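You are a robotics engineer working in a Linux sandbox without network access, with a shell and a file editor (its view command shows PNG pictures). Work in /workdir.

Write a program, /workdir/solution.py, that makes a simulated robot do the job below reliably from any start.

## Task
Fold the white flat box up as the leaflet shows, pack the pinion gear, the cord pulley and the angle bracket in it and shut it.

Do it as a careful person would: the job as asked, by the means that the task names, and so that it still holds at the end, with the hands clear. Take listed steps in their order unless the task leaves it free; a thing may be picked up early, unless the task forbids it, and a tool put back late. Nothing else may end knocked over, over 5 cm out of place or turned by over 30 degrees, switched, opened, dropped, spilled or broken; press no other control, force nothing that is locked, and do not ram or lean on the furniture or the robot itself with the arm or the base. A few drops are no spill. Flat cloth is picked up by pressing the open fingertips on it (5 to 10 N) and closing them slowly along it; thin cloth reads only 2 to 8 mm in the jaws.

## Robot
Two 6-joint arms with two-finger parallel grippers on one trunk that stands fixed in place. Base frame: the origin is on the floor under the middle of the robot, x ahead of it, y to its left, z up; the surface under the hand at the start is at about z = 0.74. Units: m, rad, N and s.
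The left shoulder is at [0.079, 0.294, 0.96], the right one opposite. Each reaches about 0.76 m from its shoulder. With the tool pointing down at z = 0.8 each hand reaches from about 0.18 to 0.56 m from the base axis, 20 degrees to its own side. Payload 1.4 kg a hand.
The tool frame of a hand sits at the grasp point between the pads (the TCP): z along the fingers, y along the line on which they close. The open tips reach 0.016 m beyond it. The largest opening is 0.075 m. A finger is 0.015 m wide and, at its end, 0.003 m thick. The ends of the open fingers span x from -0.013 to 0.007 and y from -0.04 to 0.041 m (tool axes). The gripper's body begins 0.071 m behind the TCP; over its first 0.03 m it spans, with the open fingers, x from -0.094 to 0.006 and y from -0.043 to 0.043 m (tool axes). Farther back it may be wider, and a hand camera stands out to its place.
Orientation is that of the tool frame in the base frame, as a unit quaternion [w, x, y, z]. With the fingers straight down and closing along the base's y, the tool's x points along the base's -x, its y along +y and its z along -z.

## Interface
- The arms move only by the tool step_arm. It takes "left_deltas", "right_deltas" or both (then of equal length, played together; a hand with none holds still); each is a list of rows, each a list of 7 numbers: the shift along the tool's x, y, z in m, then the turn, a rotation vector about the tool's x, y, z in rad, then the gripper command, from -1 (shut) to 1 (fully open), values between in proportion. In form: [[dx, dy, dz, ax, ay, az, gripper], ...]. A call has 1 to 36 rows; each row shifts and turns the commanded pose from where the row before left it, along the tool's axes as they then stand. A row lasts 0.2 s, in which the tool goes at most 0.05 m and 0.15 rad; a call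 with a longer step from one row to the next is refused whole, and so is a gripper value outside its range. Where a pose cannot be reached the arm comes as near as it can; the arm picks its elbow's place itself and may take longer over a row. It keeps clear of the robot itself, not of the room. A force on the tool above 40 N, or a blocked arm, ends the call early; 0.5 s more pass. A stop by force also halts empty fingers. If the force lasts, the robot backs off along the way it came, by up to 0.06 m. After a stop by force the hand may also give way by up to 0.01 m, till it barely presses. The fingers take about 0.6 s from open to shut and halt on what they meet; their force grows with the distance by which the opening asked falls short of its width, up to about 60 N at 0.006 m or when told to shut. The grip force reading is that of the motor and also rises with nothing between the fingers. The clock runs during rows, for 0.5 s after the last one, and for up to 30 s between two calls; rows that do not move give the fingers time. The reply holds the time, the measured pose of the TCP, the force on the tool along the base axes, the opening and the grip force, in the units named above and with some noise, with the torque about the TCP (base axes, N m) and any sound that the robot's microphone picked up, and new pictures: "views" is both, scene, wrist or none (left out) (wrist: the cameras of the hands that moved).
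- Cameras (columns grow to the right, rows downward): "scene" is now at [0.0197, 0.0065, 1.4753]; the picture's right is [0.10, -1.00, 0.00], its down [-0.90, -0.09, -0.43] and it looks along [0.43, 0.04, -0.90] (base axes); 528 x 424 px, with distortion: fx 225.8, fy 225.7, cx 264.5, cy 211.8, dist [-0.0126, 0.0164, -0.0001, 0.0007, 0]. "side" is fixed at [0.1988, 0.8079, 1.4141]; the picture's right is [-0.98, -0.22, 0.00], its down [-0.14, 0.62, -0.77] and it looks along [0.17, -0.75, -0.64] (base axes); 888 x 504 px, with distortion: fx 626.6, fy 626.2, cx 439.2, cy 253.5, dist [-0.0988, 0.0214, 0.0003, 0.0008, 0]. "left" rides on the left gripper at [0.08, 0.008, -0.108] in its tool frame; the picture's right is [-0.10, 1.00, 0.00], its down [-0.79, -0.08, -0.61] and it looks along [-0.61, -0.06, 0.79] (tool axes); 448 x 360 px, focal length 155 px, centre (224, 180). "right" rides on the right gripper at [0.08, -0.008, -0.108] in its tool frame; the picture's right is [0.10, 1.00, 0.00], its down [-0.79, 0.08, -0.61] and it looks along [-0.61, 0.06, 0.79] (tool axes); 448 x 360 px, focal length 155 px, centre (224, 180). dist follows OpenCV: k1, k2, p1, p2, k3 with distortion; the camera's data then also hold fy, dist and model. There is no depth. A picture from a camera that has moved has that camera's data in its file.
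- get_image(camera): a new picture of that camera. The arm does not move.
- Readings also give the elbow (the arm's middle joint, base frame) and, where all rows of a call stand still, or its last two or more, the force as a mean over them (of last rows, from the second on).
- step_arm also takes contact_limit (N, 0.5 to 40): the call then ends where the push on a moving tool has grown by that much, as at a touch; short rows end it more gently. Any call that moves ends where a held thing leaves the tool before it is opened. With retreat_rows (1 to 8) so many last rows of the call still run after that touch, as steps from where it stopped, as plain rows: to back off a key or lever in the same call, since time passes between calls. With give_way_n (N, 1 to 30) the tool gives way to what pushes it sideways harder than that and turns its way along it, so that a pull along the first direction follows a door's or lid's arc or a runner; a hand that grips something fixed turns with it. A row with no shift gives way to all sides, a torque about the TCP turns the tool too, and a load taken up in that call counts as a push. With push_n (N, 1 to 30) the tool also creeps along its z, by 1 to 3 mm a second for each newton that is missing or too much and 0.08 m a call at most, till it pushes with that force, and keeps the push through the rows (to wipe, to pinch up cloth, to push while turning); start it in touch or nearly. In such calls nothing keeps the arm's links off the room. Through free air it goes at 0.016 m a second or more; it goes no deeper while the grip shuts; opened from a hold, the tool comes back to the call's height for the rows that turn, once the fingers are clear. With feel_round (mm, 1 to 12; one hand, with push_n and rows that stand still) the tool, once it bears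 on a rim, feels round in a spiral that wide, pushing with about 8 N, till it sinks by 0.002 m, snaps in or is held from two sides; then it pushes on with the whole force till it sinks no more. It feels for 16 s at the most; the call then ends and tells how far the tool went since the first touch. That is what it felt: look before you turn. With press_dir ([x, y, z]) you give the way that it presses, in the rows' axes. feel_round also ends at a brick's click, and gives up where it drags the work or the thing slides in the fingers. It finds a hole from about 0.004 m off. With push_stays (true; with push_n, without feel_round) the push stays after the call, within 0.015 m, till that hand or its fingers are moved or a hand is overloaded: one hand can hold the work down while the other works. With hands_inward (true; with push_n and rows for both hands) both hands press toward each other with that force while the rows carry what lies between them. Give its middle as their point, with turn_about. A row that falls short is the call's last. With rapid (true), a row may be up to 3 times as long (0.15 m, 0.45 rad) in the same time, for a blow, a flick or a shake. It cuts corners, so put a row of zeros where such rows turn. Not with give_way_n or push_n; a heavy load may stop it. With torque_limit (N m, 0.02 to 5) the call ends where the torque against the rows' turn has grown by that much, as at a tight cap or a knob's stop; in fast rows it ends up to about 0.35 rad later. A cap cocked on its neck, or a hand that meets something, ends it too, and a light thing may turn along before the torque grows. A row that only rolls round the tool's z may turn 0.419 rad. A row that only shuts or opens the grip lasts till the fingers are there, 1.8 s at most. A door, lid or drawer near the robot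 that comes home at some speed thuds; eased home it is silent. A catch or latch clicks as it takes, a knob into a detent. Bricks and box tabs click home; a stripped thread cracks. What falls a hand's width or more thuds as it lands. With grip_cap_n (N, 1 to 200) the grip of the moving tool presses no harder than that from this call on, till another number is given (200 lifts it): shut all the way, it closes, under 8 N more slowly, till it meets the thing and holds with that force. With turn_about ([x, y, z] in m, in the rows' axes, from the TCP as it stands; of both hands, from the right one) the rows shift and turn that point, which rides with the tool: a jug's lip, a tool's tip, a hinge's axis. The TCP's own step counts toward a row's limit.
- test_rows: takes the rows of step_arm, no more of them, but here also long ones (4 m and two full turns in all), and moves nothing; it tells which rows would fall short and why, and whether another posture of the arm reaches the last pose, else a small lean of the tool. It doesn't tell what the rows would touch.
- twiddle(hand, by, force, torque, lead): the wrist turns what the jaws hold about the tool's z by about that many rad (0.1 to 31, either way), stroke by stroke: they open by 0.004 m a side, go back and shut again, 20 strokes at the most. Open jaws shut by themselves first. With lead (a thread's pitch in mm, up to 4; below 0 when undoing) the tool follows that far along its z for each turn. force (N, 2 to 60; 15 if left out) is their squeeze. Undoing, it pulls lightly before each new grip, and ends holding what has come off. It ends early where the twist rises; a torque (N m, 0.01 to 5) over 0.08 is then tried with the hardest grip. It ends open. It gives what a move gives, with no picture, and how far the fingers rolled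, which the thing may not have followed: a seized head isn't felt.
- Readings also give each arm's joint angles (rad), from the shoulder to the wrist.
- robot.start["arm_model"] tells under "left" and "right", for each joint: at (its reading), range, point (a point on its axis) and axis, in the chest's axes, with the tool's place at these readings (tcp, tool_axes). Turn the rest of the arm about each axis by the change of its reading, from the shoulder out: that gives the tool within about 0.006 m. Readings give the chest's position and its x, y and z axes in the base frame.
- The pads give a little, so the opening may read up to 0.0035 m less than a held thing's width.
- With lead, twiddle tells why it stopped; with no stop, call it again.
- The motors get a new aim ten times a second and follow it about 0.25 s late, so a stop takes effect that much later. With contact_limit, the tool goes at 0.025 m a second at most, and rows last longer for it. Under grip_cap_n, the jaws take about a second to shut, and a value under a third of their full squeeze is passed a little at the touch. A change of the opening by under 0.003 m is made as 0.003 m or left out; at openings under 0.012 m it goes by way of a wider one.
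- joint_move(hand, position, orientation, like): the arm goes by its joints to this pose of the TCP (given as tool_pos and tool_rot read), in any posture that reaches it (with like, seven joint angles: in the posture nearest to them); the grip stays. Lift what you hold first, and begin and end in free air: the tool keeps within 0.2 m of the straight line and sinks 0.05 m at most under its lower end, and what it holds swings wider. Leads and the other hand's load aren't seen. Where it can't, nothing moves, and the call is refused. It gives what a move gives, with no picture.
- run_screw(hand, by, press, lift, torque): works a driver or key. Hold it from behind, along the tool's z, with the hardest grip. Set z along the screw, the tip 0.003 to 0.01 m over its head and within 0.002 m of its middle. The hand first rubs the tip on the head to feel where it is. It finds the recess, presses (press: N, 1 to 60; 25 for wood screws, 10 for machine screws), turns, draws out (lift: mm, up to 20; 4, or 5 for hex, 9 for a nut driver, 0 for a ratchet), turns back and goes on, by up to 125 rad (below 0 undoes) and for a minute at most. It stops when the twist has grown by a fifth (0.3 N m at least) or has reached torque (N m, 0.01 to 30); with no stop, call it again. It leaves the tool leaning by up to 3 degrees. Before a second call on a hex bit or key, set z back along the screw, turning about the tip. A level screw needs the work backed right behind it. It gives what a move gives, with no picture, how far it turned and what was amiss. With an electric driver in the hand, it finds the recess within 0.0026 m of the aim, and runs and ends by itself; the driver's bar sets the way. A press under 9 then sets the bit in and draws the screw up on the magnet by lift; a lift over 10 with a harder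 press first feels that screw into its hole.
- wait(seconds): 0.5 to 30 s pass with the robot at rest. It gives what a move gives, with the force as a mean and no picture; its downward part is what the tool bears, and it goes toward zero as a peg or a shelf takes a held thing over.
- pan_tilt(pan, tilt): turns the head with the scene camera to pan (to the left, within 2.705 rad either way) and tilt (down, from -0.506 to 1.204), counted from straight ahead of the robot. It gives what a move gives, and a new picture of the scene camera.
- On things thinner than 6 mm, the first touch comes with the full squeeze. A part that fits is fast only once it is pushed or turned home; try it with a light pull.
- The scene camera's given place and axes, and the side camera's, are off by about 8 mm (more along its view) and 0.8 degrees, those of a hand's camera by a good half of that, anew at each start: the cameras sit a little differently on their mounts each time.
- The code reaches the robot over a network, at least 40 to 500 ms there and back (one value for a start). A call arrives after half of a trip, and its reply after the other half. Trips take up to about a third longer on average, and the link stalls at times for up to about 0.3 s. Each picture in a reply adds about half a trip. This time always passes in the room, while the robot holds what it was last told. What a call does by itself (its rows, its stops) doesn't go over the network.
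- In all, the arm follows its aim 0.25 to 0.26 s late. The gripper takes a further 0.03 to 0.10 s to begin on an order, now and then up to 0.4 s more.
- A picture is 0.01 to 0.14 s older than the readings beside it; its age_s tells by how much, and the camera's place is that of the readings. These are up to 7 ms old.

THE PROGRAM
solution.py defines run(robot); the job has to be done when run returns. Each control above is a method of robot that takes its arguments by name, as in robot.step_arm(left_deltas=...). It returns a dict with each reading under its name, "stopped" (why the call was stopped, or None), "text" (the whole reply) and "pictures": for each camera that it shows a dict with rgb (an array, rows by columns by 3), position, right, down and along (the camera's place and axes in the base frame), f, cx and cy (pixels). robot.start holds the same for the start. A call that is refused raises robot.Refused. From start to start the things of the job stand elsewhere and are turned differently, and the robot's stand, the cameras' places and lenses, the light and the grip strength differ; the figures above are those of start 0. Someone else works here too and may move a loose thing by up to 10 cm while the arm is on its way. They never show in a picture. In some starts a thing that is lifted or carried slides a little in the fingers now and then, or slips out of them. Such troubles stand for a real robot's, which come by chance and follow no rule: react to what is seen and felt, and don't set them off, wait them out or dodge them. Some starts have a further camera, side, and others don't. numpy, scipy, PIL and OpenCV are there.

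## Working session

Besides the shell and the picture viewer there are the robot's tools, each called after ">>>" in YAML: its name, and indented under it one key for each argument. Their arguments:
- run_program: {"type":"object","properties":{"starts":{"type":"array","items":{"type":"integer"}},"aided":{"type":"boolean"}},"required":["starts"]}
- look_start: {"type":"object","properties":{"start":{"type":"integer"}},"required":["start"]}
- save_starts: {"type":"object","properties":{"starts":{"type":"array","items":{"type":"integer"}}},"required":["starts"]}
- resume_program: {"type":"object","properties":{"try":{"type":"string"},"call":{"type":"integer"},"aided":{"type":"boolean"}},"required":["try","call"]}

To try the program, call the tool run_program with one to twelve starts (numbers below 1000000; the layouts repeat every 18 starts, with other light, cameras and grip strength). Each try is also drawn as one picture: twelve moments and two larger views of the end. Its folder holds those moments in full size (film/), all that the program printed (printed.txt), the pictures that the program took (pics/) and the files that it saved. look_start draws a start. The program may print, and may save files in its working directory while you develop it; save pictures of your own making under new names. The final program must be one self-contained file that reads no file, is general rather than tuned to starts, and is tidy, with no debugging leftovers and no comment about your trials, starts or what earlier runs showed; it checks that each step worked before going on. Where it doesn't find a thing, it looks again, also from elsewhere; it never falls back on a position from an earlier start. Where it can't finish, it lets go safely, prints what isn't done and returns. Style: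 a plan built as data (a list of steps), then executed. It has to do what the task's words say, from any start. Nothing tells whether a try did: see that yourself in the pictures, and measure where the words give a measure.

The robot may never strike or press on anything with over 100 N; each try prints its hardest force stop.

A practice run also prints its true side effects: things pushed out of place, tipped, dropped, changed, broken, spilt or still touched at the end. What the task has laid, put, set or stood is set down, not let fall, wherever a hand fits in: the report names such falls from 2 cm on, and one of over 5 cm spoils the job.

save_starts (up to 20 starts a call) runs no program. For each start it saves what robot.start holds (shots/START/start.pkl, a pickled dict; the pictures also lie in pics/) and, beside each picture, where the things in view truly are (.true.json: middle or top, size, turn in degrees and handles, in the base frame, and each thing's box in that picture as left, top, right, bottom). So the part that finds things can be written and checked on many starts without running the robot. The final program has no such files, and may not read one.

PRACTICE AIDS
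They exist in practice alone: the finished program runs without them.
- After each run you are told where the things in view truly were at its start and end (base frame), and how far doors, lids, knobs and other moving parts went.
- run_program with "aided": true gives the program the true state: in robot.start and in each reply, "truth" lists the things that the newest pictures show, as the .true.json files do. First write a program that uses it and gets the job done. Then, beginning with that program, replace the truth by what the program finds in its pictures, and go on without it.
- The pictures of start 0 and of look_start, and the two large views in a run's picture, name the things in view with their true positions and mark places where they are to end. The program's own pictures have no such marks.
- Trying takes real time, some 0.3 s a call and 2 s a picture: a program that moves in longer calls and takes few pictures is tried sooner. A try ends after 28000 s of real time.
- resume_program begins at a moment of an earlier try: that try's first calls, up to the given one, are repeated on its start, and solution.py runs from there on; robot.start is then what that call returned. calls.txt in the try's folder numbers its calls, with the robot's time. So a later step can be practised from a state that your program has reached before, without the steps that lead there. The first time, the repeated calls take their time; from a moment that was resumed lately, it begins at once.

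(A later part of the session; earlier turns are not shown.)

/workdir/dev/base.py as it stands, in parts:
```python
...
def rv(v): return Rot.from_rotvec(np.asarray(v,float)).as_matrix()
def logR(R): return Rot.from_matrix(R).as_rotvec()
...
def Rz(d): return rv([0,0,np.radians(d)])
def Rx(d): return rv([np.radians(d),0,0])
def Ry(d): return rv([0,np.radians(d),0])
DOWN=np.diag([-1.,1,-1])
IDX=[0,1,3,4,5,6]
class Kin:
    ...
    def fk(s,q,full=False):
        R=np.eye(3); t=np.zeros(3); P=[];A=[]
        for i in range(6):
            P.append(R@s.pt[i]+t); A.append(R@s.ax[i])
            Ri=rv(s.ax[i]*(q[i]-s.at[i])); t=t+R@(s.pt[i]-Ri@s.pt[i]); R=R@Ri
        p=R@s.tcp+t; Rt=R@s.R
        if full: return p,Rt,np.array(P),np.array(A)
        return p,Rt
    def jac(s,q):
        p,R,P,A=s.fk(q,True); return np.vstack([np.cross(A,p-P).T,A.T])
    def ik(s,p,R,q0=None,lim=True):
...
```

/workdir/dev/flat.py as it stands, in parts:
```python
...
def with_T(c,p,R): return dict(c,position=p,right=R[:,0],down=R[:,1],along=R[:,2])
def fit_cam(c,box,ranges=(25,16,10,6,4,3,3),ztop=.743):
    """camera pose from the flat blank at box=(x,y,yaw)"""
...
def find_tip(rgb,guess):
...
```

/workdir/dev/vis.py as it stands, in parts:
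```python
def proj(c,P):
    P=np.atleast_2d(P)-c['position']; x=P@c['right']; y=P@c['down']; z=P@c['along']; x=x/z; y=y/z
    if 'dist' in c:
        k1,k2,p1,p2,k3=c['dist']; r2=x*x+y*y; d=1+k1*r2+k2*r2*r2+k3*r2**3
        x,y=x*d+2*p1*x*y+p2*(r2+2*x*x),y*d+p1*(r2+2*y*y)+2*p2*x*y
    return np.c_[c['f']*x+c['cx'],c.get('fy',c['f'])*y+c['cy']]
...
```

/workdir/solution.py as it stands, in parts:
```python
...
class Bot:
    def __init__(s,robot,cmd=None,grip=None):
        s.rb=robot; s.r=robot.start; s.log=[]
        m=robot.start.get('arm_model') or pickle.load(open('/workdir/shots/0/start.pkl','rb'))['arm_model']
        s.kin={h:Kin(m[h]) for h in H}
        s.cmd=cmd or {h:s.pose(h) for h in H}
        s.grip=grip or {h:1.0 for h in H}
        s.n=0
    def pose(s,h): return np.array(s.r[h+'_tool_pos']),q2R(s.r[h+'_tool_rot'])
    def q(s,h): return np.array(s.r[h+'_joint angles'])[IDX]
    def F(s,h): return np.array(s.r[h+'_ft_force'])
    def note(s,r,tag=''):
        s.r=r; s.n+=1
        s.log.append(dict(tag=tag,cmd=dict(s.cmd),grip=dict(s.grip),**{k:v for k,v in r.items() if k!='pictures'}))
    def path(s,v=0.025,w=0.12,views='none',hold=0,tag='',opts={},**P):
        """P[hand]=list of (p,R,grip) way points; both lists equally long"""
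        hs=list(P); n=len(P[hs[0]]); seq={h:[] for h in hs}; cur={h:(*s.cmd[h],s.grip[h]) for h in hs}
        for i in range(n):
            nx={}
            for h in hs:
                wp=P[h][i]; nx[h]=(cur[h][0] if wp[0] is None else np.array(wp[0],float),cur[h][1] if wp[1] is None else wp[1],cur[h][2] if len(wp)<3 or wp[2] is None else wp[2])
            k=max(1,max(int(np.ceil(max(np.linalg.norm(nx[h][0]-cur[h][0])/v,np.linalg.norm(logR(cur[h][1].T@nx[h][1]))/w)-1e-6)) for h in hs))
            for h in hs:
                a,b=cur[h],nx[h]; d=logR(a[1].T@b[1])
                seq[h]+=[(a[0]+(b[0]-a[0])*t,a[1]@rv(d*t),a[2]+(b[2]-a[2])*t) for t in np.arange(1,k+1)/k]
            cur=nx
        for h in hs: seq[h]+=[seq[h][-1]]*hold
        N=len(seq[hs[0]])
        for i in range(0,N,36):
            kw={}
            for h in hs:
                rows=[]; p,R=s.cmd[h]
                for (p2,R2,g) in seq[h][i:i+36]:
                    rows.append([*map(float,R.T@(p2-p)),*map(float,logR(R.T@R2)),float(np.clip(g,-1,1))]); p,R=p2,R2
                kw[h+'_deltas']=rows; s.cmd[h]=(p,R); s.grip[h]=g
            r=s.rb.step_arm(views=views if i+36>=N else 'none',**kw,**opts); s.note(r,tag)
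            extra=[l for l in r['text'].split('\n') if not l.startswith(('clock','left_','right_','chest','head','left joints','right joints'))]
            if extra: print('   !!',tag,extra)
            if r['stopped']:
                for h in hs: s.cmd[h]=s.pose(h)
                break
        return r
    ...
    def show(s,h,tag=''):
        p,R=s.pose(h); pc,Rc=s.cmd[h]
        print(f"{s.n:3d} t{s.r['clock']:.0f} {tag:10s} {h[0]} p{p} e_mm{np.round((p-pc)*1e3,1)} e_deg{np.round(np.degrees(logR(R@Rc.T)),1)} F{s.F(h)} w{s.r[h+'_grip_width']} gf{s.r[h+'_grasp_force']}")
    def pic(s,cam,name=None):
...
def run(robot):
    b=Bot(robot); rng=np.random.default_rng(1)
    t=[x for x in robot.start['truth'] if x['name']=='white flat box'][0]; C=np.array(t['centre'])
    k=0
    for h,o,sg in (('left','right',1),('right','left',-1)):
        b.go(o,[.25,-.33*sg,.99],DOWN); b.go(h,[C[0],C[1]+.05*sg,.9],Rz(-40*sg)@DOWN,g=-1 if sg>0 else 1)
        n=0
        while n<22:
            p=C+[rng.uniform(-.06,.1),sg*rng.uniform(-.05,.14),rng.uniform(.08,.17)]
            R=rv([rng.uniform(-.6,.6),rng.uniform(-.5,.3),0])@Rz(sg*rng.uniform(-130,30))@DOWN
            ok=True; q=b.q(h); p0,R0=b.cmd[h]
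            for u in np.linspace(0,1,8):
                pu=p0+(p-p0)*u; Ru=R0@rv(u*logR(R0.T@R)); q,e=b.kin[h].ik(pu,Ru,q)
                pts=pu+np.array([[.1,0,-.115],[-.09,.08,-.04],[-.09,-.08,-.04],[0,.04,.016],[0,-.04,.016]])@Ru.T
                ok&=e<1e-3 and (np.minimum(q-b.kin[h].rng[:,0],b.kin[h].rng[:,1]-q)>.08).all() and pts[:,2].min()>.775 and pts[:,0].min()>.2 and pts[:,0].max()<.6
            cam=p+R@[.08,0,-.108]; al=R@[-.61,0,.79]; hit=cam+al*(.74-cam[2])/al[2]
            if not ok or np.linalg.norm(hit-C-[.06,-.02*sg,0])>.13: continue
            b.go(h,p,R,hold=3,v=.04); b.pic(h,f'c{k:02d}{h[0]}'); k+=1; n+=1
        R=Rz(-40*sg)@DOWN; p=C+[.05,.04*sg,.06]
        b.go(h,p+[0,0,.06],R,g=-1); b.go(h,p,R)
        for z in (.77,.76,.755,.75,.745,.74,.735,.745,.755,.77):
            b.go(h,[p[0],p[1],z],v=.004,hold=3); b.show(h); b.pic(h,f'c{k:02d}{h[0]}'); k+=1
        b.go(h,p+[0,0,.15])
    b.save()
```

```bash
cd /workdir
cat > dev/arm.py <<'E'
from scipy.optimize import least_squares
H=('left','right')
MOUNT={'left':(np.array([.08,.008,-.108]),rv([-0.4975,-0.548,1.6016])),'right':(np.array([.08,-.008,-.108]),rv([-0.5335,-0.4835,1.4152]))}
TIPS=np.array([[.005,-.0391,.0165],[.005,.0391,.0165]]); TIPZ=.017
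FLEX=np.radians([0,.07,.1,.8,1.,0]); TABLE=.74
class Arm:
    def __init__(s,h,model,r):
        s.h=h; s.kin=Kin(model); s.x=np.zeros(18); s.read(r); s.qc=s.q.copy(); s.cmd=s.kin.fk(s.qc); s.qd=s.q.copy(); s.side=np.zeros(6); s.grip=.075
        s.fr=np.c_[np.radians([.25,.95,.65,.55,.55,.45]),np.zeros(6)]; s.P=np.array([np.diag([(.3*d)**2,(.4*d)**2]) for d in s.fr[:,0]]); s.goal=s.true(s.q)
    def read(s,r):
        q0=np.array(r[s.h+'_joint angles'])[IDX]; p=np.array(r[s.h+'_tool_pos']); J=s.kin.jac(q0)[:3]
        s.q=q0+J.T@np.linalg.solve(J@J.T+.03*np.eye(3),p-s.kin.fk(q0)[0]); s.F=np.array(r[s.h+'_ft_force']); s.width=r[s.h+'_grip_width']
    def grav(s,q):
        p,R,P,A=s.kin.fk(q,True); C=np.array([.5*(P[1]+P[2]),.5*(P[2]+P[3]),.5*(P[3]+P[4]),P[5],p+R@[-.044,0,-.08]]); m=np.array([1.47,.98,.47,.4,.6])
        return np.array([A[j]@np.cross(m[max(j-1,0):]@(C[max(j-1,0):]-P[j]),[0,0,-9.81]) for j in range(6)])
    def slack(s,q,x=None,g=None):
        x=s.x if x is None else x
        return x[:6]+(FLEX+x[12:18])*(s.grav(q) if g is None else g)
    def true(s,q=None):
        q=s.q if q is None else q
        return s.kin.fk(q+s.slack(q))
    def camera(s,q,x=None,g=None):
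        x=s.x if x is None else x; p,R=s.kin.fk(q+s.slack(q,x,g)); m=MOUNT[s.h]
        return p+R@(m[0]+x[6:9]),R@rv(x[9:12])@m[1]
    def solve(s,p,R,q0):
        q,e=s.kin.ik(p,R,q0+s.slack(q0),lim=False); q=q-s.slack(q-s.x[:6])
        return q,(min((q-s.kin.rng[:,0]).min(),(s.kin.rng[:,1]-q).min()) if e<1e-3 else -1)
    def row(s,q,grip):
        s.side=np.clip(s.side+(q-s.qd)/np.radians(.08),-1,1); s.qd=q
        s.qc=q+s.side*s.fr[:,0]+s.fr[:,1]; p,R=s.kin.fk(s.qc); p0,R0=s.cmd; s.cmd=(p,R); s.grip=grip
        return [*map(float,R0.T@(p-p0)),*map(float,logR(R0.T@R)),float(np.clip(grip/.0375-1,-1,1))]
    def learn(s,q_before,gain=1):
        moved=s.q-q_before; far=np.linalg.norm(moved)
        for j in range(6):
            s.P[j]+=np.diag([.03,.1])*s.fr[j,0]**2*min(1,.15+far)*gain
            h=np.array([s.side[j],1]); e=s.qd[j]-s.q[j]
            if abs(s.side[j])<.9 or (abs(moved[j])<.001 and e*s.side[j]<0): continue
            k=s.P[j]@h/(h@s.P[j]@h+(.15*s.fr[j,0])**2); s.fr[j]+=k*e; s.P[j]-=np.outer(k,h@s.P[j]); s.fr[j,0]=np.clip(s.fr[j,0],.002,.04)
class Bot:
    def __init__(s,robot):
        s.rb=robot; s.r=robot.start; s.arm={h:Arm(h,robot.start['arm_model'][h],s.r) for h in H}; s.n=0; s.hist={}
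    def __getstate__(s): return {k:v for k,v in s.__dict__.items() if k not in ('rb','hist','r')}
    def note(s,r):
        s.r=r; s.n+=1
        if r.get('truth'): s.T={**getattr(s,'T',{}),**{t['name'].replace('white flat box ',''):dict(t,at=s.n) for t in r['truth']}}
    def path(s,v=.025,w=.12,hold=1,touch=(),views='none',chunk=36,**P):
        hs=list(P); seq={h:[] for h in hs}; cur={h:(*s.arm[h].goal,s.arm[h].grip) for h in hs}
        for i in range(len(P[hs[0]])):
            nx={h:tuple(c if k>=len(P[h][i]) or P[h][i][k] is None else np.array(P[h][i][k],float) for k,c in enumerate(cur[h])) for h in hs}
            k=max(1,max(int(np.ceil(max(np.linalg.norm(nx[h][0]-cur[h][0])/v,np.linalg.norm(logR(cur[h][1].T@nx[h][1]))/w)-1e-6)) for h in hs))
            for h in hs:
                a,b=cur[h],nx[h]; d=logR(a[1].T@b[1]); seq[h]+=[(a[0]+(b[0]-a[0])*t,a[1]@rv(d*t),a[2]+(b[2]-a[2])*t) for t in np.arange(1,k+1)/k]
            cur=nx
        Q={}
        for h in hs:
            A=s.arm[h]; q=A.qd; Q[h]=[]
            for p,R,g in seq[h]:
                q,m=A.solve(p,R,q); Q[h].append(q)
                if m<.04: raise RuntimeError(f'{h} out of reach {p} q={q} margin {m}')
        N=len(seq[hs[0]]); chunk=min(chunk,36-hold)
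        for i in range(0,N,chunk):
            kw={}; q0={h:s.arm[h].q for h in hs}; last=i+chunk>=N
            for h in hs:
                A=s.arm[h]; rows=[A.row(q,w_[2]) for q,w_ in zip(Q[h][i:i+chunk],seq[h][i:i+chunk])]; A.goal=seq[h][i:i+chunk][-1][:2]
                kw[h+'_deltas']=rows+[[0.]*6+[rows[-1][6]]]*(hold if last else 0)
            r=s.rb.step_arm(views=views if last else 'none',**kw); s.note(r)
            extra=[l for l in r['text'].split('\n') if not l.startswith(('clock','left_','right_','chest','head','left joints','right joints','truth'))]
            if extra: print('   !!',s.n,[e[:150] for e in extra])
            for h in H: s.arm[h].read(r)
            for h in hs:
                A=s.arm[h]
                if r['stopped'] or h+' hand out of reach' in r['text']:
                    A.qc=A.qd=A.q.copy(); A.cmd=A.kin.fk(A.q); A.side[:]=0; A.goal=A.true(); A.P[:,1,1]+=A.fr[:,0]**2; raise RuntimeError('short')
                if h not in touch: A.learn(q0[h])
        return r
    def settle(s,*hs,tol=.0008,n=4):
        for i in range(n):
            todo=[h for h in hs if np.linalg.norm(s.arm[h].true()[0]-s.arm[h].goal[0])>tol]
            if not todo: break
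            for h in todo:
                A=s.arm[h]; q,_=A.solve(*A.goal,A.qd); e=q-A.q; big=abs(e)*np.maximum(np.linalg.norm(A.kin.jac(q)[:3],axis=0),.05)>tol/3
                A.side=np.where(big,np.sign(e),A.side); A.qd=q
            s.path(**{h:[()] for h in todo})
    def go(s,h,p=None,R=None,g=None,**k): return s.path(**{h:[(p,R,g)]},**k)
    def show(s,h,tag=''):
        A=s.arm[h]; p,R=A.true()
        print(f"{s.n:3d} {tag:8s} {h[0]} e{np.round((p-A.goal[0])*1e3,1)} {np.round(np.degrees(logR(R@A.goal[1].T)),1)} F{A.F} w{A.width}")
    def pic(s,cam,name=None):
        r=s.rb.get_image(camera=cam); r0=s.r; s.note(r); s.r=r0; c=r['pictures'][cam]
        if cam in H: c=with_T(c,*s.arm[cam].camera(s.arm[cam].q)); c['q']=s.arm[cam].q
        if name: pickle.dump(dict(pic=c,T=s.T,n=s.n,arms={h:(*s.arm[h].true(),s.arm[h].width) for h in H}),open(f'{s.n:03d}_{name}.pkl','wb'))
        return c
    def mark(s,name):
        pickle.dump({**s.__getstate__(),'arm':{h:{**a.__dict__,'kin':a.kin.__dict__} for h,a in s.arm.items()}},open(name+'.state','wb')); print('MARK',name,'call',s.n,'clock',s.r['clock'])
def restore(robot,fn):
    b=Bot.__new__(Bot); b.__dict__=pickle.load(open(fn,'rb')); b.rb=robot; b.r=robot.start
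    for h,d in b.arm.items():
        a=Arm.__new__(Arm); a.__dict__=d; k=Kin.__new__(Kin); k.__dict__=d['kin']; a.kin=k; b.arm[h]=a
    return b
def calibrate(A,obs,box):
    c0=obs[0][0]; m=MOUNT[A.h]; gs=proj(with_T(c0,*m),TIPS)
    T=[[find_tip(c['rgb'],g) for g in gs] for c,f in obs]; T=np.median([t for t in T if t[0] is not None and t[1] is not None],0)
    G=[A.grav(c['q']) for c,f in obs]; W=[np.linalg.inv(np.linalg.cholesky(np.linalg.inv(f['A'])*.25+np.diag([.0005]*3+[.002]*3)**2)) for c,f in obs]
    def res(x):
        r=[]
        for (c,f),g,w in zip(obs,G,W):
            p,R=A.camera(c['q'],x,g); r+=list(w@np.r_[p-f['p'],logR(R@f['R'].T)])
        r+=list(((proj(with_T(c0,m[0]+x[6:9],rv(x[9:12])@m[1]),TIPS)-T)/.25).ravel())
        return np.r_[r,x/np.r_[.015,.015,.015,.045,.045,.045,[.004]*3,[.01]*3,np.radians([.01,.04,.05,.3,.5,.01])]]
    o=least_squares(res,A.x,x_scale=.01,loss='soft_l1'); A.x=o.x; A.goal=A.true(A.qd); return o.cost
def box_frame(b):
    t=b.T['white flat box']; ax=b.T.get('front wall') or b.T.get('back wall')
    return np.array([*t['centre'][:2],TABLE]),Rz(t['yaw'])
def hand(face=0,lean=0,pitch=0):
    """tool axes in the box frame. face: turn of the flare from +v (ccw); lean: top toward the right as seen facing; pitch: top toward the flare"""
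    return Rz(face)@Ry(lean)@Rx(-pitch)@Rz(90)@DOWN
def angles(b,*names): return ' '.join(f"{n}={b.T[n]['now']:.0f}{'' if b.T[n]['at']==b.n else '?'}" for n in names if n in b.T)
def boxs(b):
    t=b.T['white flat box']; return f"box {t['centre']} {t['yaw']} tilt {t['tilt']}"
def calib_all(b):
    O,B=box_frame(b); box=(O[0],O[1],b.T['white flat box']['yaw'])
    for h,o,sg in (('left','right',1),('right','left',-1)):
        b.go(o,[.3,-.3*sg,.97],DOWN,v=.04); obs=[]
        for p,R in (((-.02*sg,.03,.13),hand(-30*sg)),((-.09*sg,.03,.09),hand(0,-35*sg)),((-.05*sg,0,.09),hand(-80*sg,0,-20)),((0,.07,.08),hand(-20*sg,0,10)),((-.06*sg,.02,.09),hand(-10*sg,-15*sg,-10))):
            b.go(h,O+B@p,B@R,v=.035,hold=2); c=b.pic(h); f=fit_cam(c,box); b.show(h,'cal')
            if f and f['n']>60: obs.append((c,f)); print('   cost',round(calibrate(b.arm[h],obs,box),1),f['n'])
        print(np.degrees(b.arm[h].fr.T))
E
cat > tmp/e1.py <<'E'
def run(robot):
    b=Bot(robot); b.note(robot.start); b.n=0
    calib_all(b); b.mark('cal')
    O,B=box_frame(b)
    def at(p,R,off=(0,0,TIPZ),g=None): return (O+B@(np.array(p)-R@off),B@R,g)
    Rr=hand(0,50); lo=(0,-.0385,TIPZ) if (Rr@[0,1,0])[2]>0 else (0,.0385,TIPZ)
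    b.path(right=[at((.135,0,.06),Rr,lo,.075)])
    Rl=hand(-20,-25); b.path(left=[at((-.02,0,.08),Rl,g=0),at((-.02,0,.015),Rl)]); b.show('left'); b.settle('left'); b.show('left')
    b.path(left=[at((-.02,0,-.012),Rl)],v=.005,touch=H); b.show('left')
    b.path(right=[at((.132,0,.01),Rr,lo)]); b.show('right'); b.settle('right'); b.show('right'); b.mark('pre')
    b.path(right=[at((.132,0,-.002),Rr,lo)],v=.003,touch=H); b.show('right'); b.pic('side','s'); b.pic('right','r')
    for u,z in ((.124,-.002),(.12,-.002),(.116,-.002),(.114,.002),(.112,.006),(.11,.01),(.105,.015),(.098,.02),(.088,.025)):
        b.path(right=[at((u,0,z),Rr,lo)],v=.002,touch=H); b.show('right',f'{u} {z}'); print('     ',angles(b,'right side'),boxs(b))
        if u in (.116,.11,.088): b.pic('side','s'); b.pic('right','r')
    b.path(right=[at((.135,0,.03),Rr,lo)],v=.01); b.pic('side','s'); print('     ',angles(b,'right side'),boxs(b)); b.mark('end')
E
cat > mk.sh <<'E'
cat dev/base.py dev/vis.py dev/flat.py dev/arm.py "$@" > solution.py
E
sh mk.sh tmp/e1.py
cat > tmp/fake.py <<'E'
# kinematic stand-in for the robot: checks reach and catches typos before a real try
import sys,json,glob,pickle,numpy as np,os
src=open('/workdir/solution.py').read(); G={'__name__':'sol'}; exec(src,G)
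s=int(sys.argv[1]) if len(sys.argv)>1 else 4
class Fake:
    class Refused(Exception): pass
    def __init__(f):
        f.start=pickle.load(open(f'/workdir/shots/{s}/start.pkl','rb')); f.start['truth']=[t for p in glob.glob(f'/workdir/shots/{s}/pics/*.true.json') for t in json.load(open(p))['things']]
        f.kin={h:G['Kin'](f.start['arm_model'][h]) for h in G['H']}; f.q={h:f.kin[h].at for h in f.kin}; f.c={h:f.kin[h].fk(f.q[h]) for h in f.kin}
    def step_arm(f,**k):
        r=dict(f.start,text='')
        for h in f.kin:
            for row in k.get(h+'_deltas',[]):
                assert np.linalg.norm(row[:3])<=.05 and np.linalg.norm(row[3:6])<=.15,row
                p,R=f.c[h]; f.c[h]=(p+R@row[:3],R@G['rv'](row[3:6])); f.q[h]=f.kin[h].ik(*f.c[h],f.q[h])[0]
            r[h+'_joint angles']=np.insert(f.q[h],2,0); r[h+'_tool_pos']=f.kin[h].fk(f.q[h])[0]
        return r
    def get_image(f,camera): return f.start
os.makedirs('/workdir/tmp/fk',exist_ok=True); os.chdir('/workdir/tmp/fk')
G['fit_cam']=lambda *a:None; G['Bot'].show=lambda *a:None; G['Arm'].learn=lambda *a:None; G['Bot'].settle=lambda *a,**k:None; G['print']=lambda *a,**k:None
G['run'](Fake()); print('fake ok')
E
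python3 tmp/fake.py 4
```

```text
Traceback (most recent call last):
  File "/workdir/tmp/fake.py", line 21, in <module>
    G['run'](Fake()); print('fake ok')
    ~~~~~~~~^^^^^^^^
  File "<string>", line 233, in run
  File "<string>", line 228, in calib_all
  File "<string>", line 187, in go
  File "<string>", line 169, in path
  File "/workdir/tmp/fake.py", line 14, in step_arm
    assert np.linalg.norm(row[:3])<=.05 and np.linalg.norm(row[3:6])<=.15,row
           ^^^^^^^^^^^^^^^^^^^^^^^^^^^^^^^^^^^^^^^^^^^^^^^^^^^^^^^^^^^^^^
AssertionError: [0.0006251151477233017, -0.008942759173198787, -0.006452718331524461, -0.04292151519841698, -0.0024229243411820326, 0.15476929991892713, 1.0]
```

```bash
cd /workdir; sed -i 's/def path(s,v=.025,w=.12/def path(s,v=.025,w=.075/; s/,v=.04)/,v=.03)/; s/v=.035/v=.03/' dev/arm.py; sh mk.sh tmp/e1.py; python3 tmp/fake.py 4
```

```text
Traceback (most recent call last):
  File "/workdir/tmp/fake.py", line 21, in <module>
    G['run'](Fake()); print('fake ok')
    ~~~~~~~~^^^^^^^^
  File "<string>", line 233, in run
  File "<string>", line 228, in calib_all
  File "<string>", line 187, in go
  File "<string>", line 162, in path
RuntimeError: left out of reach [0.4276 0.0351 0.8212] q=[ 0.6311  1.263   0.4495  1.5228  1.5549 -0.1287] margin 0.013080623252118784
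```

```bash
cd /workdir; sed -i 's/((0,.07,.08),hand(-20\*sg,0,10))/((-.03*sg,.04,.08),hand(-20*sg,0,5))/' dev/arm.py; sh mk.sh tmp/e1.py; python3 tmp/fake.py 4 2>&1 | tail -1
```

```text
fake ok
```

>>> run_program:
  starts: [4]
  aided: true

```text
start 4: the program ran to its end; ended at 77 s after 54 calls; force stops 0; side effects: flatbox is still touched; picture: runs/005_start4/film.png
truly, at the start (base frame, m): white flat box middle [0.367, 0.046, 0.741], turned -106.0 degrees; pinion gear middle [0.262, 0.26, 0.751], turned 154.0 degrees; white flat box inside top [0.368, 0.045, 0.743], turned -106.0 degrees; cord pulley middle [0.373, -0.184, 0.75], turned 93.0 degrees; angle bracket middle [0.271, -0.148, 0.751], turned 12.0 degrees; white flat box left side middle [0.396, 0.147, 0.741], turned to 0.0 degrees (shut 90.0, open 0.0); white flat box left front ear middle [0.318, 0.169, 0.741], turned to 0.0 degrees (shut 90.0, open 0.0); white flat box left back ear middle [0.473, 0.124, 0.741], turned to 0.0 degrees (shut 90.0, open 0.0); white flat box front wall middle [0.289, 0.068, 0.741], turned to -0.0 degrees (shut 90.0, open 0.0); white flat box wall top middle [0.268, 0.075, 0.741], turned to -0.0 degrees (shut 90.0, open 0.0); white flat box inner wall middle [0.247, 0.081, 0.741], turned to 0.0 degrees (shut 90.0, open 0.0); white flat box back wall middle [0.445, 0.023, 0.741], turned to -0.0 degrees (shut 90.0, open 0.0); white flat box right side middle [0.337, -0.055, 0.741], turned to 0.0 degrees (shut 90.0, open 0.0); white flat box right front ear middle [0.259, -0.032, 0.741], turned to 0.0 degrees (shut 90.0, open 0.0); white flat box left lid wing middle [0.547, 0.092, 0.741], turned to 0.0 degrees (shut 90.0, open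 0.0); white flat box right back ear middle [0.414, -0.078, 0.741], turned to 0.0 degrees (shut 90.0, open 0.0)
truly, at the end (base frame, m): white flat box middle [0.368, 0.048, 0.741], turned -107.0 degrees; pinion gear middle [0.262, 0.26, 0.751], turned 154.0 degrees; white flat box inside top [0.369, 0.048, 0.743], turned -107.0 degrees; cord pulley middle [0.373, -0.184, 0.75], turned 93.0 degrees; angle bracket middle [0.271, -0.148, 0.751], turned 12.0 degrees; white flat box right side middle [0.338, -0.052, 0.742], turned to 0.1 degrees (shut 90.0, open 0.0); white flat box left side middle [0.398, 0.149, 0.742], turned to 0.0 degrees (shut 90.0, open 0.0); white flat box front wall middle [0.29, 0.072, 0.742], turned to 0.0 degrees (shut 90.0, open 0.0); white flat box back wall middle [0.446, 0.025, 0.741], turned to 0.0 degrees (shut 90.0, open 0.0); white flat box wall top middle [0.269, 0.078, 0.742], turned to -0.0 degrees (shut 90.0, open 0.0); white flat box right back ear middle [0.415, -0.075, 0.742], turned to 0.0 degrees (shut 90.0, open 0.0); white flat box right front ear middle [0.259, -0.029, 0.742], turned to 0.0 degrees (shut 90.0, open 0.0); white flat box left back ear middle [0.475, 0.126, 0.742], turned to 0.0 degrees (shut 90.0, open 0.0); white flat box left front ear middle [0.319, 0.172, 0.742], turned to 0.0 degrees (shut 90.0, open 0.0); white flat box inner wall middle [0.248, 0.084, 0.742], turned to -0.0 degrees (shut 90.0, open 0.0); white flat box lid middle [0.518, 0.004, 0.742], turned to 0.0 degrees (shut 90.0, open 0.0)
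truly, parts that move: white flat box left side turns from 90 (shut) to 0 (open) degrees: 0 at the start, 0 to 0 on the way, 0 at the end; white flat box left front ear turns from 90 (shut) to 0 (open) degrees: 0 at the start, 0 to 0 on the way, 0 at the end; white flat box left back ear turns from 90 (shut) to 0 (open) degrees: 0 at the start, 0 to 0 on the way, 0 at the end; white flat box front wall turns from 90 (shut) to 0 (open) degrees: -0 at the start, -0 to -0 on the way, 0 at the end; white flat box wall top turns from 90 (shut) to 0 (open) degrees: -0 at the start, -0 to -0 on the way, -0 at the end; white flat box inner wall turns from 90 (shut) to 0 (open) degrees: 0 at the start, 0 to 0 on the way, -0 at the end; white flat box back wall turns from 90 (shut) to 0 (open) degrees: -0 at the start, -0 to -0 on the way, 0 at the end; white flat box right side turns from 90 (shut) to 0 (open) degrees: 0 at the start, 0 to 0.1 on the way, 0.1 at the end
0751
   cost 46.2 130
[[ 0.3063  1.0336  0.8222  0.5964  0.4775  0.5244]
 [ 0.038   0.0758 -0.3659  0.204  -0.0516  0.0487]]
 14 cal      r e[-1.8  2.  -0.2] [0.1 0.3 0.1] F[-3.3 -3.3 -0.6] w0.0751
   cost 2.0 180
 16 cal      r e[-2.7  0.7 -1.6] [-0.   0.3  0.2] F[ 1.8  1.1 -0.7] w0.0751
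   cost 7.5 139
 18 cal      r e[-0.8 -2.  -1.9] [-0.1  0.3  0.2] F[-1.8 -1.9 -0.4] w0.0751
   cost 9.9 212
 20 cal      r e[0.1 0.6 0.5] [0.4 0.1 0.1] F[-4.6 -2.8  0.4] w0.0751
   cost 13.0 125
 22 cal      r e[0.3 1.2 0.1] [ 0.1  0.  -0.2] F[ 1.6  1.2 -0.9] w0.0751
   cost 16.3 131
[[ 0.2558  0.8272  0.5602  0.4872  0.3453  0.3199]
 [-0.0223 -0.1395  0.0661 -0.0527  0.1639  0.0161]]
MARK cal call 22 clock 41.8
 24          l e[-3.4  2.  -3.6] [ 0.2  0.5 -0.2] F[0.4 0.4 0.9] w0.0
 28          l e[ 0.4  0.8 -0.3] [-0.1 -0.1  0.2] F[ 1.1 -0.2 -0.6] w0.0
 29          l e[-1.6  0.2 12.8] [-0.2  0.6  0.1] F[-1.7  2.1  7.7] w0.0
 30          r e[-1.4  0.8 -1.1] [-0.   0.2  0. ] F[ 0.1 -0.4  1.3] w0.0751
 34          r e[-0.3  0.1  0.2] [-0.2  0.1 -0.2] F[ 1.6  0.1 -1.6] w0.0751
MARK pre call 34 clock 59.5
 35          r e[-2.  -0.5  1.3] [-0.4  0.6 -0.2] F[-1.5 -1.8  3.2] w0.0747
 38 0.124 -0.002 r e[-2.9 -1.   2.2] [0.  0.2 0.2] F[-1.6 -0.7  1.8] w0.0751
      right side=0 box [0.367, 0.046, 0.741] -106.0 tilt 0
 39 0.12 -0.002 r e[-2.9 -3.9  1.5] [ 0.1  0.6 -0. ] F[-3.5 -4.9  4.1] w0.0751
      right side=0 box [0.367, 0.045, 0.741] -106.0 tilt 0
 40 0.116 -0.002 r e[-3.  -5.6  1.6] [ 0.2  0.7 -0.2] F[-3.6 -4.9  4.9] w0.0751
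      right side=0 box [0.367, 0.047, 0.741] -106.0 tilt 0
 43 0.114 0.002 r e[-3.9 -5.4 -1.7] [-0.1  1.4 -0.4] F[-1.  -4.7  1.8] w0.0751
      right side=0 box [0.368, 0.048, 0.741] -107.0 tilt 0
 44 0.112 0.006 r e[-5.8 -6.  -5.8] [-1.   1.8 -0.4] F[-1.5 -3.3 -1.3] w0.0751
      right side=0 box [0.368, 0.048, 0.741] -107.0 tilt 0
 45 0.11 0.01 r e[-5.4 -6.1 -6.4] [-1.4  1.4 -0.4] F[ 0.3 -0.7 -2.4] w0.0751
      right side=0 box [0.368, 0.048, 0.741] -107.0 tilt 0
 48 0.105 0.015 r e[-1.2 -1.1 -2.2] [-0.4  0.2  0.1] F[-0.9 -0.2 -1.6] w0.0751
      right side=0 box [0.368, 0.048, 0.741] -107.0 tilt 0
 49 0.098 0.02 r e[ 0.2 -0.2  0.2] [ 0.2 -0.3  0.3] F[ 0.1 -0.2 -2.1] w0.0751
      right side=0 box [0.368, 0.048, 0.741] -107.0 tilt 0
 50 0.088 0.025 r e[1.6 0.9 0.6] [ 0.2 -0.5  0.2] F[-0.9 -1.3 -1.1] w0.0751
      right side=0 box [0.368, 0.048, 0.741] -107.0 tilt 0
      right side=0 box [0.368, 0.048, 0.741] -107.0 tilt 0
MARK end call 54 clock 76.8
```

```bash
cd /workdir; cat > dev/sheet.py <<'E'
import sys,glob,pickle,cv2,numpy as np
exec(open('/workdir/dev/base.py').read());exec(open('/workdir/dev/vis.py').read())
# usage: sheet.py run pattern [cols] [width] [halfsize m] [first] [last]
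run=glob.glob(f'/workdir/runs/{sys.argv[1]}*'); pats=sys.argv[2].split(','); cols=int(sys.argv[3]) if len(sys.argv)>3 else 4; W=int(sys.argv[4]) if len(sys.argv)>4 else 400; hs=float(sys.argv[5]) if len(sys.argv)>5 else .2
a=int(sys.argv[6]) if len(sys.argv)>6 else 0; z=int(sys.argv[7]) if len(sys.argv)>7 else 9999
out=[]
for fn in sorted(f for r in run for p in pats for f in glob.glob(f'{r}/*_{p}.pkl')):
    d=pickle.load(open(fn,'rb')); c=d['pic']; im=c['rgb'][...,::-1]
    if not a<=d['n']<=z: continue
    if 'q' in c: x,y,r=224,150,min(180,hs*900)
    else:
        C=np.array(d['T']['white flat box']['centre'])+[0,0,.03]; x,y=proj(c,C)[0]; r=hs*c['f']/((C-c['position'])@c['along'])
    s=W/(2*r); M=np.array([[s,0,W/2-x*s],[0,s,W*.4-y*s]]); o=cv2.warpAffine(np.ascontiguousarray(im),M,(W,int(W*.8)),flags=cv2.INTER_CUBIC)
    cv2.putText(o,fn.split('/')[-1][:-4],(3,14),0,.5,(0,255,255),1); out.append(o)
while len(out)%cols: out.append(out[0]*0)
cv2.imwrite('/workdir/tmp/a.png',np.vstack([np.hstack(out[i:i+cols]) for i in range(0,len(out),cols)]))
E
python3 dev/sheet.py 005 r 4 400 .08
```

```text
(no output)
```

View /workdir/tmp/a.png

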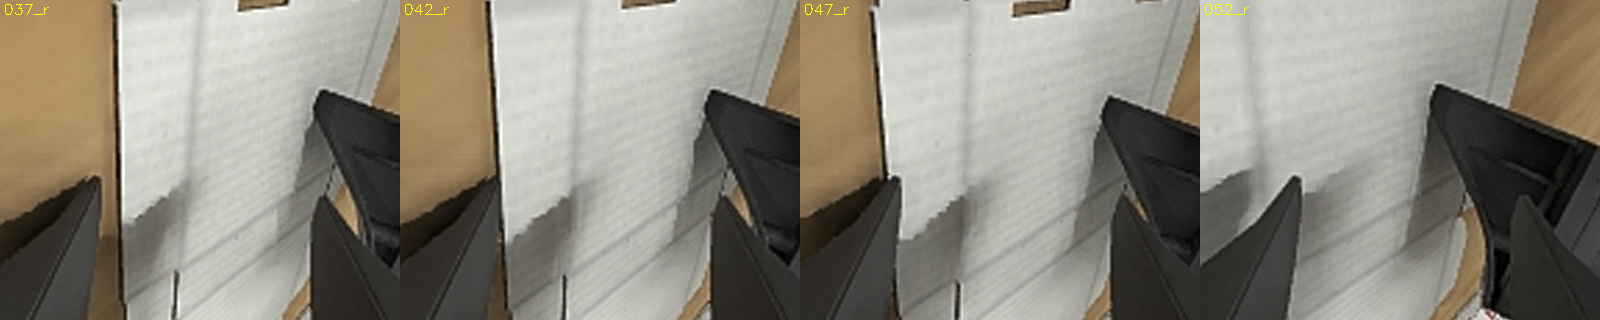

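```bash
cd /workdir; cat >> dev/arm.py <<'E'
def lowtip(R,g=.075,up=False):
    y=g/2+.0008
    return np.array((0,-y if ((R@[0,1,0])[2]>0)!=up else y,TIPZ))
def placer(b):
    O,B=box_frame(b)
    return lambda p,R,off=(0,0,TIPZ),g=None:(O+B@(np.array(p)-R@off),B@R,g)
def where(b,h,off=(0,0,TIPZ)):
    O,B=box_frame(b); p,R=b.arm[h].true(); return np.round(1e3*B.T@(p+R@off-O),1)
E
cat > tmp/e1.py <<'E'
def run(robot):
    b=restore(robot,'/workdir/runs/005_start4/pre.state'); at=placer(b)
    Rl=hand(-20,-25); b.path(left=[at((-.02,0,-.028),Rl)],v=.005,touch=H); b.show('left')
    b.go('right',b.arm['right'].goal[0]+[0,0,.03]); b.pic('side')
    for lean,push in ((10,.012),(30,.012),(50,.018),(66,.012)):
        at=placer(b); Rr=hand(0,lean); lo=lowtip(Rr)
        b.path(right=[at((.132,0,.03),Rr,lo),at((.132,0,.008),Rr,lo)]); b.settle('right')
        print('lean',lean)
        for u,z in ((.13,-.002),(.124-push,-.002),(.124-push,.004),(.124-push,.008),(.124-push,.012),(.122-push,.016)):
            b.path(right=[at((u,0,z),Rr,lo)],v=.002,touch=H); print('   ',where(b,'right',lo),b.arm['right'].F,b.arm['left'].F,b.T['right side']['now'],boxs(b))
        b.pic('right','r')
        b.path(right=[at((.14,0,.025),Rr,lo)],v=.01); print('   rest',b.T['right side']['now'])
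E
sh mk.sh tmp/e1.py; sed -i 's|^G\[.run.\](Fake())|fk=Fake()\nr0=G["restore"]\ndef rs(rb,fn):\n    b=r0(rb,fn)\n    for h in G["H"]: fk.q[h]=b.arm[h].qc; fk.c[h]=b.arm[h].cmd\n    return b\nG["restore"]=rs\nG["run"](fk)|' tmp/fake.py; python3 tmp/fake.py 4 2>&1 | tail -1
```

```text
fake ok
```

>>> resume_program:
  try: "005_start4"
  call: 34
  aided: true

```text
start 4: the program ran to its end; ended at 132 s after 55 calls; force stops 0; side effects: flatbox is still touched; picture: runs/006_start4/film.png
truly, at the start (base frame, m): white flat box middle [0.367, 0.046, 0.741], turned -106.0 degrees; pinion gear middle [0.262, 0.26, 0.751], turned 154.0 degrees; white flat box inside top [0.368, 0.045, 0.743], turned -106.0 degrees; cord pulley middle [0.373, -0.184, 0.75], turned 93.0 degrees; angle bracket middle [0.271, -0.148, 0.751], turned 12.0 degrees; white flat box left side middle [0.396, 0.147, 0.741], turned to 0.0 degrees (shut 90.0, open 0.0); white flat box left front ear middle [0.318, 0.169, 0.741], turned to 0.0 degrees (shut 90.0, open 0.0); white flat box left back ear middle [0.473, 0.124, 0.741], turned to 0.0 degrees (shut 90.0, open 0.0); white flat box front wall middle [0.289, 0.068, 0.741], turned to -0.0 degrees (shut 90.0, open 0.0); white flat box wall top middle [0.268, 0.075, 0.741], turned to -0.0 degrees (shut 90.0, open 0.0); white flat box inner wall middle [0.247, 0.081, 0.741], turned to 0.0 degrees (shut 90.0, open 0.0); white flat box back wall middle [0.445, 0.023, 0.741], turned to -0.0 degrees (shut 90.0, open 0.0); white flat box right side middle [0.337, -0.055, 0.741], turned to 0.0 degrees (shut 90.0, open 0.0); white flat box right front ear middle [0.259, -0.032, 0.741], turned to 0.0 degrees (shut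 90.0, open 0.0); white flat box left lid wing middle [0.547, 0.092, 0.741], turned to 0.0 degrees (shut 90.0, open 0.0); white flat box right back ear middle [0.414, -0.078, 0.741], turned to 0.0 degrees (shut 90.0, open 0.0)
truly, at the end (base frame, m): white flat box middle [0.368, 0.049, 0.741], turned -107.0 degrees; pinion gear middle [0.262, 0.26, 0.751], turned 154.0 degrees; white flat box inside top [0.369, 0.048, 0.743], turned -107.0 degrees; cord pulley middle [0.379, -0.191, 0.75], turned 90.0 degrees; angle bracket middle [0.271, -0.148, 0.751], turned 12.0 degrees; white flat box right side middle [0.337, -0.052, 0.741], turned to -0.0 degrees (shut 90.0, open 0.0); white flat box left side middle [0.398, 0.149, 0.742], turned to 0.0 degrees (shut 90.0, open 0.0); white flat box front wall middle [0.29, 0.072, 0.742], turned to 0.0 degrees (shut 90.0, open 0.0); white flat box back wall middle [0.446, 0.025, 0.741], turned to 0.0 degrees (shut 90.0, open 0.0); white flat box right front ear middle [0.259, -0.028, 0.742], turned to 0.0 degrees (shut 90.0, open 0.0); white flat box wall top middle [0.269, 0.079, 0.742], turned to -0.0 degrees (shut 90.0, open 0.0); white flat box right back ear middle [0.415, -0.075, 0.742], turned to 0.0 degrees (shut 90.0, open 0.0); white flat box left back ear middle [0.475, 0.126, 0.742], turned to 0.1 degrees (shut 90.0, open 0.0); white flat box left front ear middle [0.32, 0.173, 0.742], turned to 0.0 degrees (shut 90.0, open 0.0); white flat box inner wall middle [0.248, 0.085, 0.742], turned to -0.0 degrees (shut 90.0, open 0.0); white flat box lid middle [0.518, 0.003, 0.741], turned to -0.0 degrees (shut 90.0, open 0.0)
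truly, parts that move: white flat box left side turns from 90 (shut) to 0 (open) degrees: 0 at the start, 0 to 0 on the way, 0 at the end; white flat box left front ear turns from 90 (shut) to 0 (open) degrees: 0 at the start, 0 to 0 on the way, 0 at the end; white flat box left back ear turns from 90 (shut) to 0 (open) degrees: 0 at the start, 0 to 0.1 on the way, 0.1 at the end; white flat box front wall turns from 90 (shut) to 0 (open) degrees: -0 at the start, -0 to -0 on the way, 0 at the end; white flat box wall top turns from 90 (shut) to 0 (open) degrees: -0 at the start, -0 to -0 on the way, -0 at the end; white flat box inner wall turns from 90 (shut) to 0 (open) degrees: 0 at the start, 0 to 0 on the way, -0 at the end; white flat box back wall turns from 90 (shut) to 0 (open) degrees: -0 at the start, -0 to -0 on the way, 0 at the end; white flat box right side turns from 90 (shut) to 0 (open) degrees: 0 at the start, 0 to 1.1 on the way, -0 at the end
1.2 -1.7  3.1] [-1.5  2.5 12.4] 0.0 box [0.367, 0.045, 0.741] -106.0 tilt 0
    [122.2  -2.5  -0.9] [-2.  -2.8  2.2] [-0.3  3.9 12.3] 0.0 box [0.367, 0.045, 0.741] -106.0 tilt 0
    [121.8  -2.2   0.7] [-0.3 -1.1 -2.2] [-0.9  3.5 12.5] 1.1 box [0.367, 0.045, 0.741] -106.0 tilt 0
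    [120.   -0.6   4.3] [-0.1  0.  -2.1] [-0.5  3.1 12.4] 1.1 box [0.367, 0.045, 0.741] -106.0 tilt 0
    [115.7   0.8  10.6] [ 0.8 -0.1 -0.4] [-0.9  3.4 12. ] 1.1 box [0.367, 0.045, 0.741] -106.0 tilt 0
    [111.3   2.6  13.6] [-0.5 -0.8 -1.5] [-1.4  3.5 12.5] 1.1 box [0.367, 0.045, 0.741] -106.0 tilt 0
   rest 1.1
lean 30
    [130.4   0.2  -0.4] [-1.5 -1.5  2.7] [-0.2  2.4 12.3] 1.1 box [0.367, 0.045, 0.741] -106.0 tilt 0
    [128.9  -0.4  -0.6] [-2.7 -6.7  7.3] [-0.7  2.6 12.3] 1.1 box [0.367, 0.045, 0.741] -106.0 tilt 0
    [123.   -2.    1.8] [-0.2 -2.4 -1.2] [ 0.1  3.7 12.6] 1.1 box [0.367, 0.045, 0.741] -106.0 tilt 0
    [123.   -2.    2.1] [-0.2 -1.9 -0.2] [ 0.1  4.3 13.2] 1.1 box [0.367, 0.045, 0.741] -106.0 tilt 0
    [117.3   1.1   9.5] [-0.3  0.5 -1.4] [-1.1  3.3 12. ] 1.0 box [0.367, 0.045, 0.741] -106.0 tilt 0
    [113.4   3.2  14.4] [-0.1 -0.6 -0.9] [-0.7  3.9 13.2] 1.0 box [0.367, 0.045, 0.741] -106.0 tilt 0
   rest 1.0
lean 50
    [130.7   1.1  -0.5] [-2.5 -2.9  3. ] [-0.3  2.8 11.9] 1.0 box [0.366, 0.045, 0.741] -106.0 tilt 0
    [122.3   0.6  -0.1] [-4.2 -9.5 10.1] [-0.1  4.6 13.1] 0.8 box [0.368, 0.049, 0.741] -107.0 tilt 0
    [122.6  -2.6   0.8] [-1.3 -4.6  0.1] [ 0.4  3.2 12.7] 0.8 box [0.368, 0.049, 0.741] -107.0 tilt 0
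    [122.7  -4.4   0.8] [-1.8 -5.6  0.9] [-0.1  3.4 13.6] 0.8 box [0.368, 0.049, 0.741] -107.0 tilt 0
    [118.9  -4.    6.4] [-0.7 -0.9 -1.2] [ 0.1  4.  13. ] 0.6 box [0.368, 0.049, 0.741] -107.0 tilt 0
    [109.8   3.1  14.7] [ 0.4  0.1 -1.1] [ 0.   3.5 13. ] 0.6 box [0.368, 0.049, 0.741] -107.0 tilt 0
   rest 0.6
lean 66
    [121.7   2.5   8.9] [-2.5  0.7  9.1] [ 0.4  4.1 14.4] 0.6 box [0.368, 0.049, 0.741] -107.0 tilt 0
    [112.3   5.7   1.8] [-1.  -3.8  5.4] [ 0.2  4.  12.6] -0.0 box [0.368, 0.049, 0.741] -107.0 tilt 0
    [113.    3.9   2.5] [ 0.5 -0.4 -1.7] [ 0.9  4.1 13.2] -0.0 box [0.368, 0.049, 0.741] -107.0 tilt 0
    [115.    0.4   2.9] [ 1.2  0.6 -0.6] [-0.3  4.2 14.1] -0.0 box [0.368, 0.049, 0.741] -107.0 tilt 0
    [117.1  -4.7   3.9] [ 1.  -0.3 -2. ] [ 0.1  4.1 13.4] -0.0 box [0.368, 0.049, 0.741] -107.0 tilt 0
    [116.4  -5.9   6.7] [ 0.3  0.  -1.7] [ 0.9  3.  12.3] -0.0 box [0.368, 0.049, 0.741] -107.0 tilt 0
   rest -0.0
```

```bash
cd /workdir; cat > tmp/e1.py <<'E'
def run(robot):
    b=restore(robot,'/workdir/runs/005_start4/pre.state'); at=placer(b)
    Rl=hand(-20,-25); b.path(left=[at((-.02,0,-.03),Rl)],v=.005,touch=H); b.show('left')
    A=b.arm['left']; q0=A.qc.copy(); rng=np.random.default_rng(0); L=[]
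    for i in range(60):
        qc=q0+np.radians(rng.uniform(-1,1,6)*[.8,1,1,1.5,1.5,1.5]); p,R=A.kin.fk(qc); p0,R0=A.cmd; A.cmd=(p,R)
        r=robot.step_arm(left_deltas=[[*map(float,R0.T@(p-p0)),*map(float,logR(R0.T@R)),-1]]+[[0,0,0,0,0,0,-1]]*2)
        r=robot.wait(seconds=1.); A.read(r); L.append((qc,A.q,np.r_[A.F,r['left_wrist_torque']],A.kin.jac(A.q)))
    pickle.dump(L,open('k.pkl','wb')); print(r['text'])
E
sh mk.sh tmp/e1.py
```

```text
(no output)
```

>>> resume_program:
  try: "005_start4"
  call: 34

```text
start 4: the program ran to its end; ended at 224 s after 121 calls; force stops 0; side effects: flatbox is still touched; picture: runs/007_start4/film.png
truly, at the start (base frame, m): white flat box middle [0.367, 0.046, 0.741], turned -106.0 degrees; pinion gear middle [0.262, 0.26, 0.751], turned 154.0 degrees; white flat box inside top [0.368, 0.045, 0.743], turned -106.0 degrees; cord pulley middle [0.373, -0.184, 0.75], turned 93.0 degrees; angle bracket middle [0.271, -0.148, 0.751], turned 12.0 degrees; white flat box left side middle [0.396, 0.147, 0.741], turned to 0.0 degrees (shut 90.0, open 0.0); white flat box left front ear middle [0.318, 0.169, 0.741], turned to 0.0 degrees (shut 90.0, open 0.0); white flat box left back ear middle [0.473, 0.124, 0.741], turned to 0.0 degrees (shut 90.0, open 0.0); white flat box front wall middle [0.289, 0.068, 0.741], turned to -0.0 degrees (shut 90.0, open 0.0); white flat box wall top middle [0.268, 0.075, 0.741], turned to -0.0 degrees (shut 90.0, open 0.0); white flat box inner wall middle [0.247, 0.081, 0.741], turned to 0.0 degrees (shut 90.0, open 0.0); white flat box back wall middle [0.445, 0.023, 0.741], turned to -0.0 degrees (shut 90.0, open 0.0); white flat box right side middle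 [0.337, -0.055, 0.741], turned to 0.0 degrees (shut 90.0, open 0.0); white flat box right front ear middle [0.259, -0.032, 0.741], turned to 0.0 degrees (shut 90.0, open 0.0); white flat box left lid wing middle [0.547, 0.092, 0.741], turned to 0.0 degrees (shut 90.0, open 0.0); white flat box right back ear middle [0.414, -0.078, 0.741], turned to 0.0 degrees (shut 90.0, open 0.0)
truly, at the end (base frame, m): white flat box middle [0.365, 0.042, 0.741], turned -107.0 degrees; pinion gear middle [0.262, 0.26, 0.751], turned 154.0 degrees; white flat box inside top [0.367, 0.042, 0.743], turned -107.0 degrees; cord pulley middle [0.373, -0.184, 0.75], turned 93.0 degrees; angle bracket middle [0.271, -0.148, 0.751], turned 12.0 degrees; white flat box right side middle [0.335, -0.058, 0.742], turned to 0.0 degrees (shut 90.0, open 0.0); white flat box left side middle [0.396, 0.143, 0.742], turned to 0.0 degrees (shut 90.0, open 0.0); white flat box front wall middle [0.288, 0.066, 0.741], turned to -0.0 degrees (shut 90.0, open 0.0); white flat box back wall middle [0.443, 0.019, 0.741], turned to 0.0 degrees (shut 90.0, open 0.0); white flat box right back ear middle [0.412, -0.081, 0.742], turned to 0.0 degrees (shut 90.0, open 0.0); white flat box right front ear middle [0.256, -0.034, 0.742], turned to -0.0 degrees (shut 90.0, open 0.0); white flat box wall top middle [0.267, 0.073, 0.742], turned to -0.0 degrees (shut 90.0, open 0.0); white flat box left back ear middle [0.473, 0.119, 0.742], turned to 0.0 degrees (shut 90.0, open 0.0); white flat box left front ear middle [0.318, 0.167, 0.742], turned to -0.0 degrees (shut 90.0, open 0.0); white flat box inner wall middle [0.246, 0.079, 0.742], turned to -0.0 degrees (shut 90.0, open 0.0); white flat box lid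 middle [0.516, -0.004, 0.742], turned to -0.0 degrees (shut 90.0, open 0.0)
truly, parts that move: white flat box left side turns from 90 (shut) to 0 (open) degrees: 0 at the start, 0 to 0 on the way, 0 at the end; white flat box left front ear turns from 90 (shut) to 0 (open) degrees: 0 at the start, 0 to 0 on the way, -0 at the end; white flat box left back ear turns from 90 (shut) to 0 (open) degrees: 0 at the start, 0 to 0 on the way, 0 at the end; white flat box front wall turns from 90 (shut) to 0 (open) degrees: -0 at the start, -0 to -0 on the way, -0 at the end; white flat box wall top turns from 90 (shut) to 0 (open) degrees: -0 at the start, -0 to -0 on the way, -0 at the end; white flat box inner wall turns from 90 (shut) to 0 (open) degrees: 0 at the start, 0 to 0 on the way, -0 at the end; white flat box back wall turns from 90 (shut) to 0 (open) degrees: -0 at the start, -0 to -0 on the way, 0 at the end; white flat box right side turns from 90 (shut) to 0 (open) degrees: 0 at the start, 0 to 0 on the way, 0 at the end
 35          l e[-1.7 -0.1 28.8] [-1.1  2.1  0.9] F[-1.5  4.6 12. ] w0.0
clock: 224.0
left_tool_pos: [0.3695, 0.0614, 0.7522]
left_tool_rot: [-0.062, 0.305, 0.922, -0.23]
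left_ft_force: [2.3, 0.9, 11.5]
left_mean force: [2.54, 0.57, 11.86]
left_wrist_torque: [-0.02, 0.07, 0.04]
left_grip_width: 0.0
left_grasp_force: 43.0
left_joint angles: [0.476, 0.934, 0.0, 1.478, 0.785, 1.091, -0.178]
left_elbow: [0.2659, 0.1931, 1.1168]
right_tool_pos: [0.333, -0.0656, 0.7969]
right_tool_rot: [0.043, 0.155, 0.891, 0.424]
right_ft_force: [0.5, 0.3, -0.4]
right_mean force: [0.4, 0.03, -0.56]
right_wrist_torque: [-0.01, -0.05, -0.01]
right_grip_width: 0.0751
right_grasp_force: 0.1
right_joint angles: [0.333, 0.51, 0.0, 2.44, -0.414, 0.885, 0.901]
right_elbow: [0.2009, -0.251, 1.1901]
chest position: [-0.0002, 0.0, 0.9599]
chest axes: [[1.0, 0.0, 0.0001], [0.0, 1.0, 0.0], [-0.0001, 0.0, 1.0]]
head pan, tilt: [0.243, 1.115]
```

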